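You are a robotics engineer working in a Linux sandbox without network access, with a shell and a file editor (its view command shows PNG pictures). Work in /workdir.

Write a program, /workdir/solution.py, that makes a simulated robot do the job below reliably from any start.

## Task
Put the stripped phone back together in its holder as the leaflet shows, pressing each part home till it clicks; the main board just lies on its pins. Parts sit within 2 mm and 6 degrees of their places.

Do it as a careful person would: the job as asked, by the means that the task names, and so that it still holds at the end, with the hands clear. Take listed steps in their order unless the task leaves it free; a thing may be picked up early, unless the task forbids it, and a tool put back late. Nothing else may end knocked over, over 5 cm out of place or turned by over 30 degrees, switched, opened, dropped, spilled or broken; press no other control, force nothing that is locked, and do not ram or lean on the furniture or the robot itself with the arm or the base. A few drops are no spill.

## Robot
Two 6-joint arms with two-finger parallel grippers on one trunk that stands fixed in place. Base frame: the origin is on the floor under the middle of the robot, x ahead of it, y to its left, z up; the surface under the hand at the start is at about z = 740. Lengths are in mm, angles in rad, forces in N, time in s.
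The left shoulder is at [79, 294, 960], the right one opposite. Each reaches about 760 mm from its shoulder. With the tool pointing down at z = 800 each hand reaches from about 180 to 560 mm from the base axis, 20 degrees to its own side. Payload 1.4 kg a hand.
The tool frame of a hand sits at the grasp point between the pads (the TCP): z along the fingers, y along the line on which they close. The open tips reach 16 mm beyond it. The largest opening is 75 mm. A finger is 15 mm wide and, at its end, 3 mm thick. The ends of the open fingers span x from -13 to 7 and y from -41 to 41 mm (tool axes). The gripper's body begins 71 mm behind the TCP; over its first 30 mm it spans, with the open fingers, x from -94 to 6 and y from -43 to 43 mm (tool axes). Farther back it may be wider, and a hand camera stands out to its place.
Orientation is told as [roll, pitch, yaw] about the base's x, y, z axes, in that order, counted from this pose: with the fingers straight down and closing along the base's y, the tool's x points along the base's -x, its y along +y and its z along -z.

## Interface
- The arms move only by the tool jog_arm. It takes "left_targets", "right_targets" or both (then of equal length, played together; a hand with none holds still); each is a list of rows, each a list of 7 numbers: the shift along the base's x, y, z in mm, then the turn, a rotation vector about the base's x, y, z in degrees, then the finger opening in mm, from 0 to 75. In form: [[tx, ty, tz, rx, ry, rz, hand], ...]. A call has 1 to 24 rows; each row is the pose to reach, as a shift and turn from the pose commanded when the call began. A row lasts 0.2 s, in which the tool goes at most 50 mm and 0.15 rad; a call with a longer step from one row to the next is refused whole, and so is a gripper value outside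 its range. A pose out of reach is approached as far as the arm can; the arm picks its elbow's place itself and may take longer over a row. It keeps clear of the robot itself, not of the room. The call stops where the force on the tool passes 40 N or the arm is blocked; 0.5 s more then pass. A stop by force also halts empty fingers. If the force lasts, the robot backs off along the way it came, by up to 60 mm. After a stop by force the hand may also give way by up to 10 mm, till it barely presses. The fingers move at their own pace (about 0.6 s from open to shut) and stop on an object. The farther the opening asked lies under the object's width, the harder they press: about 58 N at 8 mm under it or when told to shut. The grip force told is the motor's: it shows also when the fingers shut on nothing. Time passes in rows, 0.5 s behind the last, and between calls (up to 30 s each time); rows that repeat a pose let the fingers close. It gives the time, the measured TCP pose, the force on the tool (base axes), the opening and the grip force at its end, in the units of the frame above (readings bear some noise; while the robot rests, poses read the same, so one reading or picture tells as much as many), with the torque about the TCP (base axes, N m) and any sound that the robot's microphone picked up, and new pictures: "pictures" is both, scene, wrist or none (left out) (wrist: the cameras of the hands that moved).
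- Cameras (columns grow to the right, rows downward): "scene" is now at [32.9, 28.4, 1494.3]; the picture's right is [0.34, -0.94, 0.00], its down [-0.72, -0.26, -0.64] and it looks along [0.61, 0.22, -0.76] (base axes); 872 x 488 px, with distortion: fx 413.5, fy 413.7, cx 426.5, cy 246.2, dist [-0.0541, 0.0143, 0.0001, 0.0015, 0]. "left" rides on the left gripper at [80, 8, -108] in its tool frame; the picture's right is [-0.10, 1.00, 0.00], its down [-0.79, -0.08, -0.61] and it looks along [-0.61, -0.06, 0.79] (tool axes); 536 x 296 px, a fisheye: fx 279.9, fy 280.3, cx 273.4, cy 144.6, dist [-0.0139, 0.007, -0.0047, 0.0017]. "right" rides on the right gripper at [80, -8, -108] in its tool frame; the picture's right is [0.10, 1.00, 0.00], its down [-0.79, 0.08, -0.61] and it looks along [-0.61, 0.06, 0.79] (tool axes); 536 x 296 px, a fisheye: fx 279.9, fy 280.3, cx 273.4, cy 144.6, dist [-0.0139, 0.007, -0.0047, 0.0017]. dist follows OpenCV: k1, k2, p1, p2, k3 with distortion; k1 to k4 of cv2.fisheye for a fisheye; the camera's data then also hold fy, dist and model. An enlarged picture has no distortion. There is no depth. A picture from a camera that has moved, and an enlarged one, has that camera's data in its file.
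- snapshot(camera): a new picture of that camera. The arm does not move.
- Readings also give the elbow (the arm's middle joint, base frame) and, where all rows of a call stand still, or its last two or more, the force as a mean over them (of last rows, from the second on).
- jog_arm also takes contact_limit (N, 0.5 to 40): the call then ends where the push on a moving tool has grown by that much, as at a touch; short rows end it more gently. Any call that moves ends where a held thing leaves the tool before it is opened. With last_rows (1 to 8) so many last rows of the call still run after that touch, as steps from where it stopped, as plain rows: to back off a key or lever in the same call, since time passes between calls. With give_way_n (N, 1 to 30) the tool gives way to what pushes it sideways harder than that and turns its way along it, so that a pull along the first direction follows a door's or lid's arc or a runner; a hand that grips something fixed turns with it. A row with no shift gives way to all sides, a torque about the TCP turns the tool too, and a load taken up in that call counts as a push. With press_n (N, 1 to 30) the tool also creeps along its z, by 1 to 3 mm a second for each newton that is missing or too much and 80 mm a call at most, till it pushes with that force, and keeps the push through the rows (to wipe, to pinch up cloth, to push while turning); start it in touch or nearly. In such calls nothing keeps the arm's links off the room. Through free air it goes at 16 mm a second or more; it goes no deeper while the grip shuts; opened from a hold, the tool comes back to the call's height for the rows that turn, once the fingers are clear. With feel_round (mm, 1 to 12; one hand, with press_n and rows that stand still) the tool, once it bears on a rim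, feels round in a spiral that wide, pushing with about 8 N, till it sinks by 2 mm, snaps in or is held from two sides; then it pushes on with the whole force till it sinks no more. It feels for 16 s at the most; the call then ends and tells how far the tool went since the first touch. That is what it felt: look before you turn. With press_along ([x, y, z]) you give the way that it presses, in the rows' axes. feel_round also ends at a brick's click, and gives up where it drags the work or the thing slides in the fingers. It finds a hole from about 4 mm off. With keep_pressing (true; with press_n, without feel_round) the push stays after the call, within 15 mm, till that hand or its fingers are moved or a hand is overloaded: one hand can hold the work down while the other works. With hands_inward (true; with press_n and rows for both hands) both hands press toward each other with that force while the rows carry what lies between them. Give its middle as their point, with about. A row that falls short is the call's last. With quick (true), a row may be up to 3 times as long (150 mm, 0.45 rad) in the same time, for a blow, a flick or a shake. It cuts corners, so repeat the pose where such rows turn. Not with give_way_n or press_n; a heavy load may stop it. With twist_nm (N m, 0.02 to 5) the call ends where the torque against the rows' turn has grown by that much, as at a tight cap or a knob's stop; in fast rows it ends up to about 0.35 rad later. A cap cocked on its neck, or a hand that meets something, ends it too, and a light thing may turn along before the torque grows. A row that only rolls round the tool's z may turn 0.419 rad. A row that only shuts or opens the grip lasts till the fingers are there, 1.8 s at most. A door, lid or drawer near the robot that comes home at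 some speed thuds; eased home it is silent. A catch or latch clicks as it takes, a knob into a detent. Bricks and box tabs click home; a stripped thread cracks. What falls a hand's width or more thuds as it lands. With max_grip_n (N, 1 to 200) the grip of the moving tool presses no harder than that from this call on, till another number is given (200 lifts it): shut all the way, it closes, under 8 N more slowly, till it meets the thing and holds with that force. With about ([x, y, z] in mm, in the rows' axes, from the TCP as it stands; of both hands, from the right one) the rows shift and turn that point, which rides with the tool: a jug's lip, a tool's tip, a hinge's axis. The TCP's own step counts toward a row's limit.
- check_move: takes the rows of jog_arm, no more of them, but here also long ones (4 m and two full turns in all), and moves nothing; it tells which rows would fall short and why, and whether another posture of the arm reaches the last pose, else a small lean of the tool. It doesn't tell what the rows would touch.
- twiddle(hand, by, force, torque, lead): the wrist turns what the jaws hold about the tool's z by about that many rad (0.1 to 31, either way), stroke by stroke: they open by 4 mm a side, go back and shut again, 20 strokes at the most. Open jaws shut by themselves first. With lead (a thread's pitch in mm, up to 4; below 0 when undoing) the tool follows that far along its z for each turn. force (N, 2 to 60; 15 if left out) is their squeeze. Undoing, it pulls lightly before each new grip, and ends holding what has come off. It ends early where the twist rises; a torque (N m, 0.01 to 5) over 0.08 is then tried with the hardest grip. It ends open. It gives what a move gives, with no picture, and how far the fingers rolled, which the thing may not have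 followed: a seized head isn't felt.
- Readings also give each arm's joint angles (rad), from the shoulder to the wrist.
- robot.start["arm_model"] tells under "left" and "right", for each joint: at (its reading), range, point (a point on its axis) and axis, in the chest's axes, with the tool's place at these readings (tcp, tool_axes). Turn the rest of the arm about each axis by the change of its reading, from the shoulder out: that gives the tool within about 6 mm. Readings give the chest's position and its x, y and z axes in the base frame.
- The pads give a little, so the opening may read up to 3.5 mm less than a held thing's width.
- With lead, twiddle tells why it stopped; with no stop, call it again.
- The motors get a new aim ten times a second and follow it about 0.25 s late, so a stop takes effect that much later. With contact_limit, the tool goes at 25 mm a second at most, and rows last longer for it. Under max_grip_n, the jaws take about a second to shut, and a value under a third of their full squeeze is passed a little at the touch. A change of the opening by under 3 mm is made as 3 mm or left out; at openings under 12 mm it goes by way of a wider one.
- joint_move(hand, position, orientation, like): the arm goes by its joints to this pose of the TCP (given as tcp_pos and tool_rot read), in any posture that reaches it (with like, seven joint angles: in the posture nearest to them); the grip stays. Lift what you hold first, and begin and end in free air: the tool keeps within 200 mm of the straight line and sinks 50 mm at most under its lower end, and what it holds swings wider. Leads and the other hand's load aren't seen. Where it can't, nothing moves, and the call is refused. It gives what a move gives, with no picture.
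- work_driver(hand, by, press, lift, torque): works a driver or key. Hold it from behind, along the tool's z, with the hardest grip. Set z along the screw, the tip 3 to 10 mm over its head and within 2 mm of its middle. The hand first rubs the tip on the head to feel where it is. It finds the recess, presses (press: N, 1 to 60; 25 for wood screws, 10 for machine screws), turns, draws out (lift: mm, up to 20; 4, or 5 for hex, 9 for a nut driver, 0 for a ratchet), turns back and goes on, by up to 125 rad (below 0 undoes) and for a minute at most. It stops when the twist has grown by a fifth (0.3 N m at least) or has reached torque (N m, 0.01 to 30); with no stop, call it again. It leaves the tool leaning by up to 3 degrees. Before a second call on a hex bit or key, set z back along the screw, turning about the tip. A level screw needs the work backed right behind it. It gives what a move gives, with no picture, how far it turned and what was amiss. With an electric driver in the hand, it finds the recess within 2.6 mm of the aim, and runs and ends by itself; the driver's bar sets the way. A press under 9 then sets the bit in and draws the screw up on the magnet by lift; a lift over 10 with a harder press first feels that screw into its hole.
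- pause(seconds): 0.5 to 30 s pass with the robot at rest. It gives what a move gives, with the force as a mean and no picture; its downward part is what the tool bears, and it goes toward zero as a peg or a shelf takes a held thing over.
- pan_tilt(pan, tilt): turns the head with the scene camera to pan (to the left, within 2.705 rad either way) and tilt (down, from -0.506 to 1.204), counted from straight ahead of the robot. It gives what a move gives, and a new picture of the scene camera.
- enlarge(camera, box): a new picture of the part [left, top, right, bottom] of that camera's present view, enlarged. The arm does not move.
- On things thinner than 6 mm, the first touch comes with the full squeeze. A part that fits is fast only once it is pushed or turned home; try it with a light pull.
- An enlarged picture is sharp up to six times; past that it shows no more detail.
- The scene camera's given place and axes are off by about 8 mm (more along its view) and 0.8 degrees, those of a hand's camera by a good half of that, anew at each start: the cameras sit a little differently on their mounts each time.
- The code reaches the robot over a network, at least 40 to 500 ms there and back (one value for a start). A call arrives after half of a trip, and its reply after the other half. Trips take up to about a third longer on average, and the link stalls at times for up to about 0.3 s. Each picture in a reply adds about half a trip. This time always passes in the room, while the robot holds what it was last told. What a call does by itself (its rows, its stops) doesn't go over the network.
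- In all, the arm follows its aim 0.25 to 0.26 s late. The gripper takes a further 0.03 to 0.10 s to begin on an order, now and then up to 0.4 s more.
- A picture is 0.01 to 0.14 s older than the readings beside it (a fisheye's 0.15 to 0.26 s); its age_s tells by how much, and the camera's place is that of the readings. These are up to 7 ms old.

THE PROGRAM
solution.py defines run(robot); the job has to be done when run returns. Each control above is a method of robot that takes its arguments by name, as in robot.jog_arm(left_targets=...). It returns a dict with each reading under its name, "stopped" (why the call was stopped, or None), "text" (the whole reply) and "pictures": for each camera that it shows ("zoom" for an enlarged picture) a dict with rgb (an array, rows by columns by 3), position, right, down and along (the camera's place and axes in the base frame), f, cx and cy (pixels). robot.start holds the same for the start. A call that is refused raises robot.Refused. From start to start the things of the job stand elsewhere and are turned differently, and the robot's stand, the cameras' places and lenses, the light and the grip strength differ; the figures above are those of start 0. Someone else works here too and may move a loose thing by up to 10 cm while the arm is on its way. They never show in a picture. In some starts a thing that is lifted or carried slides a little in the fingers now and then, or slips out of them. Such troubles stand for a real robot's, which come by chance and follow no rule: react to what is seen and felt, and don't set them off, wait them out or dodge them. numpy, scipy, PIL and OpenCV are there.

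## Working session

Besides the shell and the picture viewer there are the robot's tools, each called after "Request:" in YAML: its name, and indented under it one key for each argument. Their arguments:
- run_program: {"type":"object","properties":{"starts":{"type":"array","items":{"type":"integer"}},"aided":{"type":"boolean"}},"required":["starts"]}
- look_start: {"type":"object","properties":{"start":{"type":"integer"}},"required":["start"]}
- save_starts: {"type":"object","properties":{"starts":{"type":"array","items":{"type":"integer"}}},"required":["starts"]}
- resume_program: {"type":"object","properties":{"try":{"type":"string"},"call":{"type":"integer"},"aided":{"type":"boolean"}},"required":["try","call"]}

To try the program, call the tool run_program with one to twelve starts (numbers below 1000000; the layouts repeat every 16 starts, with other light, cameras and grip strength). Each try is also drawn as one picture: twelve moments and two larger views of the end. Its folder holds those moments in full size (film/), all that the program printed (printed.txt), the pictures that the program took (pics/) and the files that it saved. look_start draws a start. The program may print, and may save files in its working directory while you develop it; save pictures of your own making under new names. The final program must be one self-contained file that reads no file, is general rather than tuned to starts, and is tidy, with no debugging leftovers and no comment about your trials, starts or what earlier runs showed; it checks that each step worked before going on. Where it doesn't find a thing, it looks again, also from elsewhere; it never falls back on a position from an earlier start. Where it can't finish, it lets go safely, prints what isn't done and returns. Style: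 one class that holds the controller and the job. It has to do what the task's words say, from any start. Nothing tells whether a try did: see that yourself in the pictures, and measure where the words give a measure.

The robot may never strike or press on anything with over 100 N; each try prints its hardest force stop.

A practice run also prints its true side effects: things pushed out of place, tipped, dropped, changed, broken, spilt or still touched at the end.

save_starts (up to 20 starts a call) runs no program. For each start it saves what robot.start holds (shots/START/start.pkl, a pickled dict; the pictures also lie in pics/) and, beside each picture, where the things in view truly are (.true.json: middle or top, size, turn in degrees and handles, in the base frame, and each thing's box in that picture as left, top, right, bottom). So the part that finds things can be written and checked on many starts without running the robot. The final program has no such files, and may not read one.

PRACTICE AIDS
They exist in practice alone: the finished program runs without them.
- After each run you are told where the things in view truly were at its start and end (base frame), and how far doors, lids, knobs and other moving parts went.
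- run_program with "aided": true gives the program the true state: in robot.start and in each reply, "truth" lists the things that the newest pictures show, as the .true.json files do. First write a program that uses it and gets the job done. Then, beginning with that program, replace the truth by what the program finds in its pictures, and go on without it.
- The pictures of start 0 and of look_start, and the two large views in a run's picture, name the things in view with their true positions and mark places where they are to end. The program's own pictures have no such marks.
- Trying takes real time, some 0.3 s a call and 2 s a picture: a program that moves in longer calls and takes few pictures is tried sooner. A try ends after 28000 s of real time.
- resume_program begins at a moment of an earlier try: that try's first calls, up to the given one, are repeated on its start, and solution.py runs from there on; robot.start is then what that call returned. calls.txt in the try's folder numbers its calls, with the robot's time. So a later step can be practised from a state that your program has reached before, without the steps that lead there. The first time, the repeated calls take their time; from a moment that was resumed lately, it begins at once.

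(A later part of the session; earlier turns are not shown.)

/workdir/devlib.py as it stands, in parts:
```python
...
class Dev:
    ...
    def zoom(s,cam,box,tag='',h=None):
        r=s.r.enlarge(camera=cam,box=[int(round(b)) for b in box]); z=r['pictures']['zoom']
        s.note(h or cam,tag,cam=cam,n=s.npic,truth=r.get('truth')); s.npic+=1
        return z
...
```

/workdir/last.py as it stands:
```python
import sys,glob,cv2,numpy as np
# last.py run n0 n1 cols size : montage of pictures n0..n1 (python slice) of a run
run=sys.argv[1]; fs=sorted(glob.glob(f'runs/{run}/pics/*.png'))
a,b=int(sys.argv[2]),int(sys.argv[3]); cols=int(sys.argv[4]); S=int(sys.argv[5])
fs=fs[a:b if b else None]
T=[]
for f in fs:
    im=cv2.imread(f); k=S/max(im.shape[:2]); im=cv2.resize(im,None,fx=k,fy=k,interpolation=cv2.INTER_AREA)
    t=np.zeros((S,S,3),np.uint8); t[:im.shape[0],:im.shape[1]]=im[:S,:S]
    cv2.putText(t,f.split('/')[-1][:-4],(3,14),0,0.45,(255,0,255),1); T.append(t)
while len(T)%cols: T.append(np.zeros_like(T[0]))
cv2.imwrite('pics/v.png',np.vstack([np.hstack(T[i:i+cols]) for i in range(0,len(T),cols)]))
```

Request:
run_program:
  starts: [128,129,130,131,132,133,134,135,136,137,138,139]

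```text
start 128: the program ran to its end; ended at 600 s after 405 calls; force stops 0; side effects: none; picture: runs/058_start128/film.png
truly, at the start (base frame, mm): main board middle [464.0, 155.0, 756.0], turned -80.0 degrees; processor shield middle [535.0, 80.0, 756.0], turned -58.0 degrees; camera unit middle [595.0, 80.0, 758.0], turned -108.0 degrees; earpiece unit middle [600.0, -130.0, 757.0], turned -78.0 degrees; charging port unit middle [540.0, -133.0, 757.0], turned -160.0 degrees; loudspeaker unit middle [480.0, -130.0, 757.0], turned -65.0 degrees; vibration motor middle [475.0, 80.0, 757.0], turned -90.0 degrees; slim battery middle [560.0, -210.0, 757.0], turned -106.0 degrees; back cover middle [578.0, 165.0, 751.0], turned -90.0 degrees; clamped phone frame middle [530.0, -25.0, 765.0], turned -90.0 degrees; beige job board middle [530.0, -25.0, 748.0], turned -90.0 degrees
truly, at the end (base frame, mm): main board middle [559.0, -24.0, 781.0], turned -90.0 degrees; processor shield middle [559.0, -24.0, 783.0], turned -90.0 degrees; camera unit middle [582.0, -10.0, 781.0], turned -90.0 degrees; earpiece unit middle [584.0, -38.0, 780.0], turned -89.0 degrees; charging port unit middle [479.0, -25.0, 780.0], turned -91.0 degrees; loudspeaker unit middle [480.0, -42.0, 780.0], turned -90.0 degrees; vibration motor middle [479.0, -8.0, 780.0], turned -95.0 degrees; slim battery middle [518.0, -25.0, 781.0], turned -90.0 degrees; back cover middle [531.0, -25.0, 782.0], turned -90.0 degrees
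The phone is back together.

start 129: the program ran to its end; ended at 648 s after 423 calls; force stops 0; side effects: none; picture: runs/058_start129/film.png
truly, at the start (base frame, mm): main board middle [464.0, 155.0, 756.0], turned -80.0 degrees; processor shield middle [535.0, 80.0, 756.0], turned -58.0 degrees; camera unit middle [595.0, 80.0, 758.0], turned -108.0 degrees; earpiece unit middle [600.0, -130.0, 757.0], turned -78.0 degrees; charging port unit middle [540.0, -133.0, 757.0], turned -160.0 degrees; loudspeaker unit middle [480.0, -130.0, 757.0], turned -65.0 degrees; vibration motor middle [475.0, 80.0, 757.0], turned -90.0 degrees; slim battery middle [560.0, -210.0, 757.0], turned -106.0 degrees; back cover middle [578.0, 165.0, 751.0], turned -90.0 degrees; clamped phone frame middle [530.0, -25.0, 765.0], turned -90.0 degrees; beige job board middle [530.0, -25.0, 748.0], turned -90.0 degrees
truly, at the end (base frame, mm): main board middle [559.0, -25.0, 781.0], turned -90.0 degrees; processor shield middle [559.0, -25.0, 783.0], turned -89.0 degrees; camera unit middle [582.0, -10.0, 781.0], turned -90.0 degrees; loudspeaker unit middle [480.0, -42.0, 780.0], turned -90.0 degrees; vibration motor middle [479.0, -8.0, 780.0], turned -88.0 degrees; slim battery middle [518.0, -25.0, 781.0], turned -90.0 degrees; back cover middle [531.0, -25.0, 782.0], turned -90.0 degrees
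With the camera: it does not lie as was thought.
With the back cover: it does not lie as was thought.
The phone is back together.

start 130: the program ran to its end; ended at 650 s after 435 calls; force stops 0; side effects: none; picture: runs/058_start130/film.png
truly, at the start (base frame, mm): main board middle [464.0, 155.0, 756.0], turned -80.0 degrees; processor shield middle [535.0, 80.0, 756.0], turned -58.0 degrees; camera unit middle [595.0, 80.0, 758.0], turned -108.0 degrees; earpiece unit middle [600.0, -130.0, 757.0], turned -78.0 degrees; charging port unit middle [540.0, -133.0, 757.0], turned -160.0 degrees; loudspeaker unit middle [480.0, -130.0, 757.0], turned -65.0 degrees; vibration motor middle [475.0, 80.0, 757.0], turned -90.0 degrees; slim battery middle [560.0, -210.0, 757.0], turned -106.0 degrees; back cover middle [578.0, 165.0, 751.0], turned -90.0 degrees; clamped phone frame middle [530.0, -25.0, 765.0], turned -90.0 degrees; beige job board middle [530.0, -25.0, 748.0], turned -90.0 degrees
truly, at the end (base frame, mm): main board middle [559.0, -25.0, 781.0], turned -90.0 degrees; processor shield middle [559.0, -25.0, 783.0], turned -90.0 degrees; camera unit middle [582.0, -10.0, 781.0], turned -90.0 degrees; charging port unit middle [479.0, -25.0, 780.0], turned -91.0 degrees; loudspeaker unit middle [480.0, -43.0, 780.0], turned -90.0 degrees; vibration motor middle [479.0, -8.0, 780.0], turned -92.0 degrees; slim battery middle [518.0, -25.0, 781.0], turned -90.0 degrees; back cover middle [531.0, -25.0, 782.0], turned -90.0 degrees
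The phone is back together.

start 131: the program ran to its end; ended at 780 s after 480 calls; force stops 0; side effects: none; picture: runs/058_start131/film.png
truly, at the start (base frame, mm): main board middle [464.0, 155.0, 756.0], turned -80.0 degrees; processor shield middle [535.0, 80.0, 756.0], turned -58.0 degrees; camera unit middle [595.0, 80.0, 758.0], turned -108.0 degrees; earpiece unit middle [600.0, -130.0, 757.0], turned -78.0 degrees; charging port unit middle [540.0, -133.0, 757.0], turned -160.0 degrees; loudspeaker unit middle [480.0, -130.0, 757.0], turned -65.0 degrees; vibration motor middle [475.0, 80.0, 757.0], turned -90.0 degrees; slim battery middle [560.0, -210.0, 757.0], turned -106.0 degrees; back cover middle [578.0, 165.0, 751.0], turned -90.0 degrees; clamped phone frame middle [530.0, -25.0, 765.0], turned -90.0 degrees; beige job board middle [530.0, -25.0, 748.0], turned -90.0 degrees
truly, at the end (base frame, mm): main board middle [559.0, -26.0, 781.0], turned -90.0 degrees; processor shield middle [559.0, -26.0, 783.0], turned -90.0 degrees; camera unit middle [581.0, -10.0, 781.0], turned -90.0 degrees; charging port unit middle [478.0, -25.0, 780.0], turned -90.0 degrees; loudspeaker unit middle [479.0, -43.0, 780.0], turned -90.0 degrees; slim battery middle [517.0, -25.0, 781.0], turned -90.0 degrees; back cover middle [530.0, -25.0, 782.0], turned -90.0 degrees
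With the battery: the hand does not line up.
The phone is back together.

start 132: the program ran to its end; ended at 568 s after 382 calls; force stops 0; side effects: none; picture: runs/058_start132/film.png
truly, at the start (base frame, mm): main board middle [464.0, 155.0, 756.0], turned -80.0 degrees; processor shield middle [535.0, 80.0, 756.0], turned -58.0 degrees; camera unit middle [595.0, 80.0, 758.0], turned -108.0 degrees; earpiece unit middle [600.0, -130.0, 757.0], turned -78.0 degrees; charging port unit middle [540.0, -133.0, 757.0], turned -160.0 degrees; loudspeaker unit middle [480.0, -130.0, 757.0], turned -65.0 degrees; vibration motor middle [475.0, 80.0, 757.0], turned -90.0 degrees; slim battery middle [560.0, -210.0, 757.0], turned -106.0 degrees; back cover middle [578.0, 165.0, 751.0], turned -90.0 degrees; clamped phone frame middle [530.0, -25.0, 765.0], turned -90.0 degrees; beige job board middle [530.0, -25.0, 748.0], turned -90.0 degrees
truly, at the end (base frame, mm): main board middle [559.0, -25.0, 781.0], turned -90.0 degrees; processor shield middle [559.0, -25.0, 783.0], turned -91.0 degrees; camera unit middle [581.0, -10.0, 781.0], turned -90.0 degrees; earpiece unit middle [584.0, -38.0, 780.0], turned -90.0 degrees; charging port unit middle [478.0, -25.0, 780.0], turned -90.0 degrees; loudspeaker unit middle [479.0, -42.0, 780.0], turned -90.0 degrees; vibration motor middle [478.0, -8.0, 780.0], turned -89.0 degrees; slim battery middle [517.0, -25.0, 781.0], turned -90.0 degrees; back cover middle [530.0, -25.0, 782.0], turned -90.0 degrees
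The phone is back together.

start 133: the program ran to its end; ended at 776 s after 424 calls; force stops 0; side effects: none; picture: runs/058_start133/film.png
truly, at the start (base frame, mm): main board middle [464.0, 155.0, 756.0], turned -80.0 degrees; processor shield middle [535.0, 80.0, 756.0], turned -58.0 degrees; camera unit middle [595.0, 80.0, 758.0], turned -108.0 degrees; earpiece unit middle [600.0, -130.0, 757.0], turned -78.0 degrees; charging port unit middle [540.0, -133.0, 757.0], turned -160.0 degrees; loudspeaker unit middle [480.0, -130.0, 757.0], turned -65.0 degrees; vibration motor middle [475.0, 80.0, 757.0], turned -90.0 degrees; slim battery middle [560.0, -210.0, 757.0], turned -106.0 degrees; back cover middle [578.0, 165.0, 751.0], turned -90.0 degrees; clamped phone frame middle [530.0, -25.0, 765.0], turned -90.0 degrees; beige job board middle [530.0, -25.0, 748.0], turned -90.0 degrees
truly, at the end (base frame, mm): main board middle [559.0, -26.0, 781.0], turned -90.0 degrees; processor shield middle [559.0, -26.0, 783.0], turned -89.0 degrees; camera unit middle [582.0, -10.0, 781.0], turned -90.0 degrees; earpiece unit middle [584.0, -38.0, 780.0], turned -90.0 degrees; charging port unit middle [479.0, -25.0, 780.0], turned -91.0 degrees; loudspeaker unit middle [480.0, -43.0, 780.0], turned -90.0 degrees; slim battery middle [518.0, -25.0, 781.0], turned -89.0 degrees; back cover middle [531.0, -25.0, 782.0], turned -90.0 degrees
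The phone is back together.

start 134: the program ran to its end; ended at 754 s after 472 calls; force stops 0; side effects: none; picture: runs/058_start134/film.png
truly, at the start (base frame, mm): main board middle [464.0, 155.0, 756.0], turned -80.0 degrees; processor shield middle [535.0, 80.0, 756.0], turned -58.0 degrees; camera unit middle [595.0, 80.0, 758.0], turned -108.0 degrees; earpiece unit middle [600.0, -130.0, 757.0], turned -78.0 degrees; charging port unit middle [540.0, -133.0, 757.0], turned -160.0 degrees; loudspeaker unit middle [480.0, -130.0, 757.0], turned -65.0 degrees; vibration motor middle [475.0, 80.0, 757.0], turned -90.0 degrees; slim battery middle [560.0, -210.0, 757.0], turned -106.0 degrees; back cover middle [578.0, 165.0, 751.0], turned -90.0 degrees; clamped phone frame middle [530.0, -25.0, 765.0], turned -90.0 degrees; beige job board middle [530.0, -25.0, 748.0], turned -90.0 degrees
truly, at the end (base frame, mm): main board middle [559.0, -25.0, 781.0], turned -90.0 degrees; processor shield middle [559.0, -25.0, 783.0], turned -90.0 degrees; camera unit middle [581.0, -10.0, 781.0], turned -90.0 degrees; charging port unit middle [478.0, -25.0, 780.0], turned -91.0 degrees; loudspeaker unit middle [479.0, -42.0, 780.0], turned -89.0 degrees; slim battery middle [517.0, -25.0, 781.0], turned -90.0 degrees; back cover middle [530.0, -25.0, 782.0], turned -90.0 degrees
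With the main board: it does not lie as was thought.
With the battery: it has slipped out of the fingers.
With the back cover: it does not lie as was thought.
The phone is back together.

start 135: the program ran to its end; ended at 620 s after 420 calls; force stops 0; side effects: none; picture: runs/058_start135/film.png
truly, at the start (base frame, mm): main board middle [464.0, 155.0, 756.0], turned -80.0 degrees; processor shield middle [535.0, 80.0, 756.0], turned -58.0 degrees; camera unit middle [595.0, 80.0, 758.0], turned -108.0 degrees; earpiece unit middle [600.0, -130.0, 757.0], turned -78.0 degrees; charging port unit middle [540.0, -133.0, 757.0], turned -160.0 degrees; loudspeaker unit middle [480.0, -130.0, 757.0], turned -65.0 degrees; vibration motor middle [475.0, 80.0, 757.0], turned -90.0 degrees; slim battery middle [560.0, -210.0, 757.0], turned -106.0 degrees; back cover middle [578.0, 165.0, 751.0], turned -90.0 degrees; clamped phone frame middle [530.0, -25.0, 765.0], turned -90.0 degrees; beige job board middle [530.0, -25.0, 748.0], turned -90.0 degrees
truly, at the end (base frame, mm): main board middle [559.0, -26.0, 781.0], turned -90.0 degrees; processor shield middle [559.0, -26.0, 783.0], turned -90.0 degrees; camera unit middle [581.0, -10.0, 781.0], turned -91.0 degrees; loudspeaker unit middle [479.0, -43.0, 780.0], turned -90.0 degrees; vibration motor middle [478.0, -8.0, 780.0], turned -84.0 degrees; slim battery middle [517.0, -25.0, 781.0], turned -90.0 degrees; back cover middle [530.0, -25.0, 782.0], turned -90.0 degrees
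With the back cover: it does not lie as was thought.
The phone is back together.

start 136: the program ran to its end; ended at 698 s after 436 calls; force stops 0; side effects: none; picture: runs/058_start136/film.png
truly, at the start (base frame, mm): main board middle [464.0, 155.0, 756.0], turned -80.0 degrees; processor shield middle [535.0, 80.0, 756.0], turned -58.0 degrees; camera unit middle [595.0, 80.0, 758.0], turned -108.0 degrees; earpiece unit middle [600.0, -130.0, 757.0], turned -78.0 degrees; charging port unit middle [540.0, -133.0, 757.0], turned -160.0 degrees; loudspeaker unit middle [480.0, -130.0, 757.0], turned -65.0 degrees; vibration motor middle [475.0, 80.0, 757.0], turned -90.0 degrees; slim battery middle [560.0, -210.0, 757.0], turned -106.0 degrees; back cover middle [566.0, 185.0, 751.0], turned 12.0 degrees; clamped phone frame middle [530.0, -25.0, 765.0], turned -90.0 degrees; beige job board middle [530.0, -25.0, 748.0], turned -90.0 degrees
truly, at the end (base frame, mm): main board middle [559.0, -25.0, 781.0], turned -90.0 degrees; earpiece unit middle [584.0, -38.0, 780.0], turned -90.0 degrees; charging port unit middle [479.0, -25.0, 780.0], turned -90.0 degrees; loudspeaker unit middle [480.0, -42.0, 780.0], turned -89.0 degrees; vibration motor middle [479.0, -8.0, 780.0], turned -90.0 degrees; slim battery middle [518.0, -25.0, 781.0], turned -90.0 degrees; back cover middle [531.0, -25.0, 782.0], turned -90.0 degrees
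The phone is back together.

start 137: the program ran to its end; ended at 660 s after 447 calls; force stops 0; side effects: none; picture: runs/058_start137/film.png
truly, at the start (base frame, mm): main board middle [464.0, 155.0, 756.0], turned -80.0 degrees; processor shield middle [535.0, 80.0, 756.0], turned -58.0 degrees; camera unit middle [595.0, 80.0, 758.0], turned -108.0 degrees; earpiece unit middle [600.0, -130.0, 757.0], turned -78.0 degrees; charging port unit middle [540.0, -133.0, 757.0], turned -160.0 degrees; loudspeaker unit middle [480.0, -130.0, 757.0], turned -65.0 degrees; vibration motor middle [475.0, 80.0, 757.0], turned -90.0 degrees; slim battery middle [560.0, -210.0, 757.0], turned -106.0 degrees; back cover middle [578.0, 165.0, 751.0], turned -90.0 degrees; clamped phone frame middle [530.0, -25.0, 765.0], turned -90.0 degrees; beige job board middle [530.0, -25.0, 748.0], turned -90.0 degrees
truly, at the end (base frame, mm): main board middle [559.0, -25.0, 781.0], turned -90.0 degrees; processor shield middle [559.0, -25.0, 783.0], turned -90.0 degrees; camera unit middle [582.0, -10.0, 781.0], turned -90.0 degrees; earpiece unit middle [584.0, -38.0, 780.0], turned -90.0 degrees; charging port unit middle [479.0, -25.0, 780.0], turned -91.0 degrees; loudspeaker unit middle [480.0, -42.0, 780.0], turned -89.0 degrees; slim battery middle [518.0, -25.0, 781.0], turned -90.0 degrees; back cover middle [531.0, -25.0, 782.0], turned -90.0 degrees
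The phone is back together.

start 138: the program ran to its end; ended at 701 s after 418 calls; force stops 0; side effects: none; picture: runs/058_start138/film.png
truly, at the start (base frame, mm): main board middle [464.0, 155.0, 756.0], turned -80.0 degrees; processor shield middle [535.0, 80.0, 756.0], turned -58.0 degrees; camera unit middle [595.0, 80.0, 758.0], turned -108.0 degrees; earpiece unit middle [600.0, -130.0, 757.0], turned -78.0 degrees; charging port unit middle [540.0, -133.0, 757.0], turned -160.0 degrees; loudspeaker unit middle [480.0, -130.0, 757.0], turned -65.0 degrees; slim battery middle [560.0, -210.0, 757.0], turned -106.0 degrees; back cover middle [583.0, 187.0, 751.0], turned -56.0 degrees; clamped phone frame middle [530.0, -25.0, 765.0], turned -90.0 degrees; beige job board middle [530.0, -25.0, 748.0], turned -90.0 degrees
truly, at the end (base frame, mm): main board middle [559.0, -25.0, 781.0], turned -90.0 degrees; processor shield middle [559.0, -25.0, 783.0], turned -90.0 degrees; camera unit middle [581.0, -10.0, 781.0], turned -90.0 degrees; charging port unit middle [478.0, -25.0, 780.0], turned -89.0 degrees; loudspeaker unit middle [479.0, -43.0, 780.0], turned -89.0 degrees; slim battery middle [517.0, -25.0, 781.0], turned -90.0 degrees; back cover middle [530.0, -25.0, 782.0], turned -90.0 degrees
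The phone is back together.

start 139: the program ran to its end; ended at 1090 s after 535 calls; force stops 0; side effects: none; picture: runs/058_start139/film.png
truly, at the start (base frame, mm): main board middle [464.0, 155.0, 756.0], turned -80.0 degrees; processor shield middle [535.0, 80.0, 756.0], turned -58.0 degrees; camera unit middle [595.0, 80.0, 758.0], turned -108.0 degrees; earpiece unit middle [600.0, -130.0, 757.0], turned -78.0 degrees; charging port unit middle [540.0, -133.0, 757.0], turned -160.0 degrees; loudspeaker unit middle [480.0, -130.0, 757.0], turned -65.0 degrees; vibration motor middle [475.0, 80.0, 757.0], turned -90.0 degrees; slim battery middle [560.0, -210.0, 757.0], turned -106.0 degrees; back cover middle [578.0, 165.0, 751.0], turned -90.0 degrees; clamped phone frame middle [530.0, -25.0, 765.0], turned -90.0 degrees; beige job board middle [530.0, -25.0, 748.0], turned -90.0 degrees
truly, at the end (base frame, mm): main board middle [559.0, -25.0, 781.0], turned -90.0 degrees; processor shield middle [559.0, -25.0, 783.0], turned -90.0 degrees; camera unit middle [582.0, -10.0, 781.0], turned -90.0 degrees; loudspeaker unit middle [480.0, -42.0, 780.0], turned -89.0 degrees; vibration motor middle [479.0, -8.0, 780.0], turned -90.0 degrees; slim battery middle [518.0, -25.0, 781.0], turned -90.0 degrees; back cover middle [531.0, -25.0, 782.0], turned -90.0 degrees
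With the earpiece: the fingers did not take it squarely.
With the earpiece: it does not lie as was thought.
With the earpiece: it does not lie as was thought.
With the earpiece: the fingers did not take it squarely.
With the earpiece: it is not where it was thought to be.
With the earpiece: it does not lie as was thought.
With the earpiece: it does not lie as was thought.
The phone is back together.
```

```bash
cd /workdir; python3 - <<'EOF'
import glob,cv2,numpy as np
T=[];E=[]
for r in range(128,140):
    fs=sorted(glob.glob(f'runs/058_start{r}/pics/*zoom.png'))
    def orange(f):
        h=cv2.cvtColor(cv2.imread(f),cv2.COLOR_BGR2HSV); return ((h[...,0]<13)&(h[...,1]>120)&(h[...,2]>50)).mean()
    k=len(fs)-1
    while orange(fs[k])>0.03 or orange(fs[k-1])>0.08 and orange(fs[k-2])>0.08: k-=1
    im=cv2.resize(cv2.imread(fs[k]),(460,460),interpolation=cv2.INTER_AREA)
    cv2.putText(im,f'{r} '+fs[k].split('/')[-1][:-4],(3,16),0,0.55,(255,0,255),2); T.append(im)
    f=cv2.imread(f'runs/058_start{r}/film.png')[620:980,:640].copy(); cv2.putText(f,str(r),(3,20),0,0.7,(255,0,255),2); E.append(f)
cv2.imwrite('pics/v1.png',np.vstack([np.hstack(T[i:i+4]) for i in (0,4,8)]))
cv2.imwrite('pics/v2.png',np.vstack([np.hstack(E[i:i+3]) for i in (0,3,6,9)]))
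EOF
python3 last.py 058_start139 14 46 8 240
```

```text
(no output)
```

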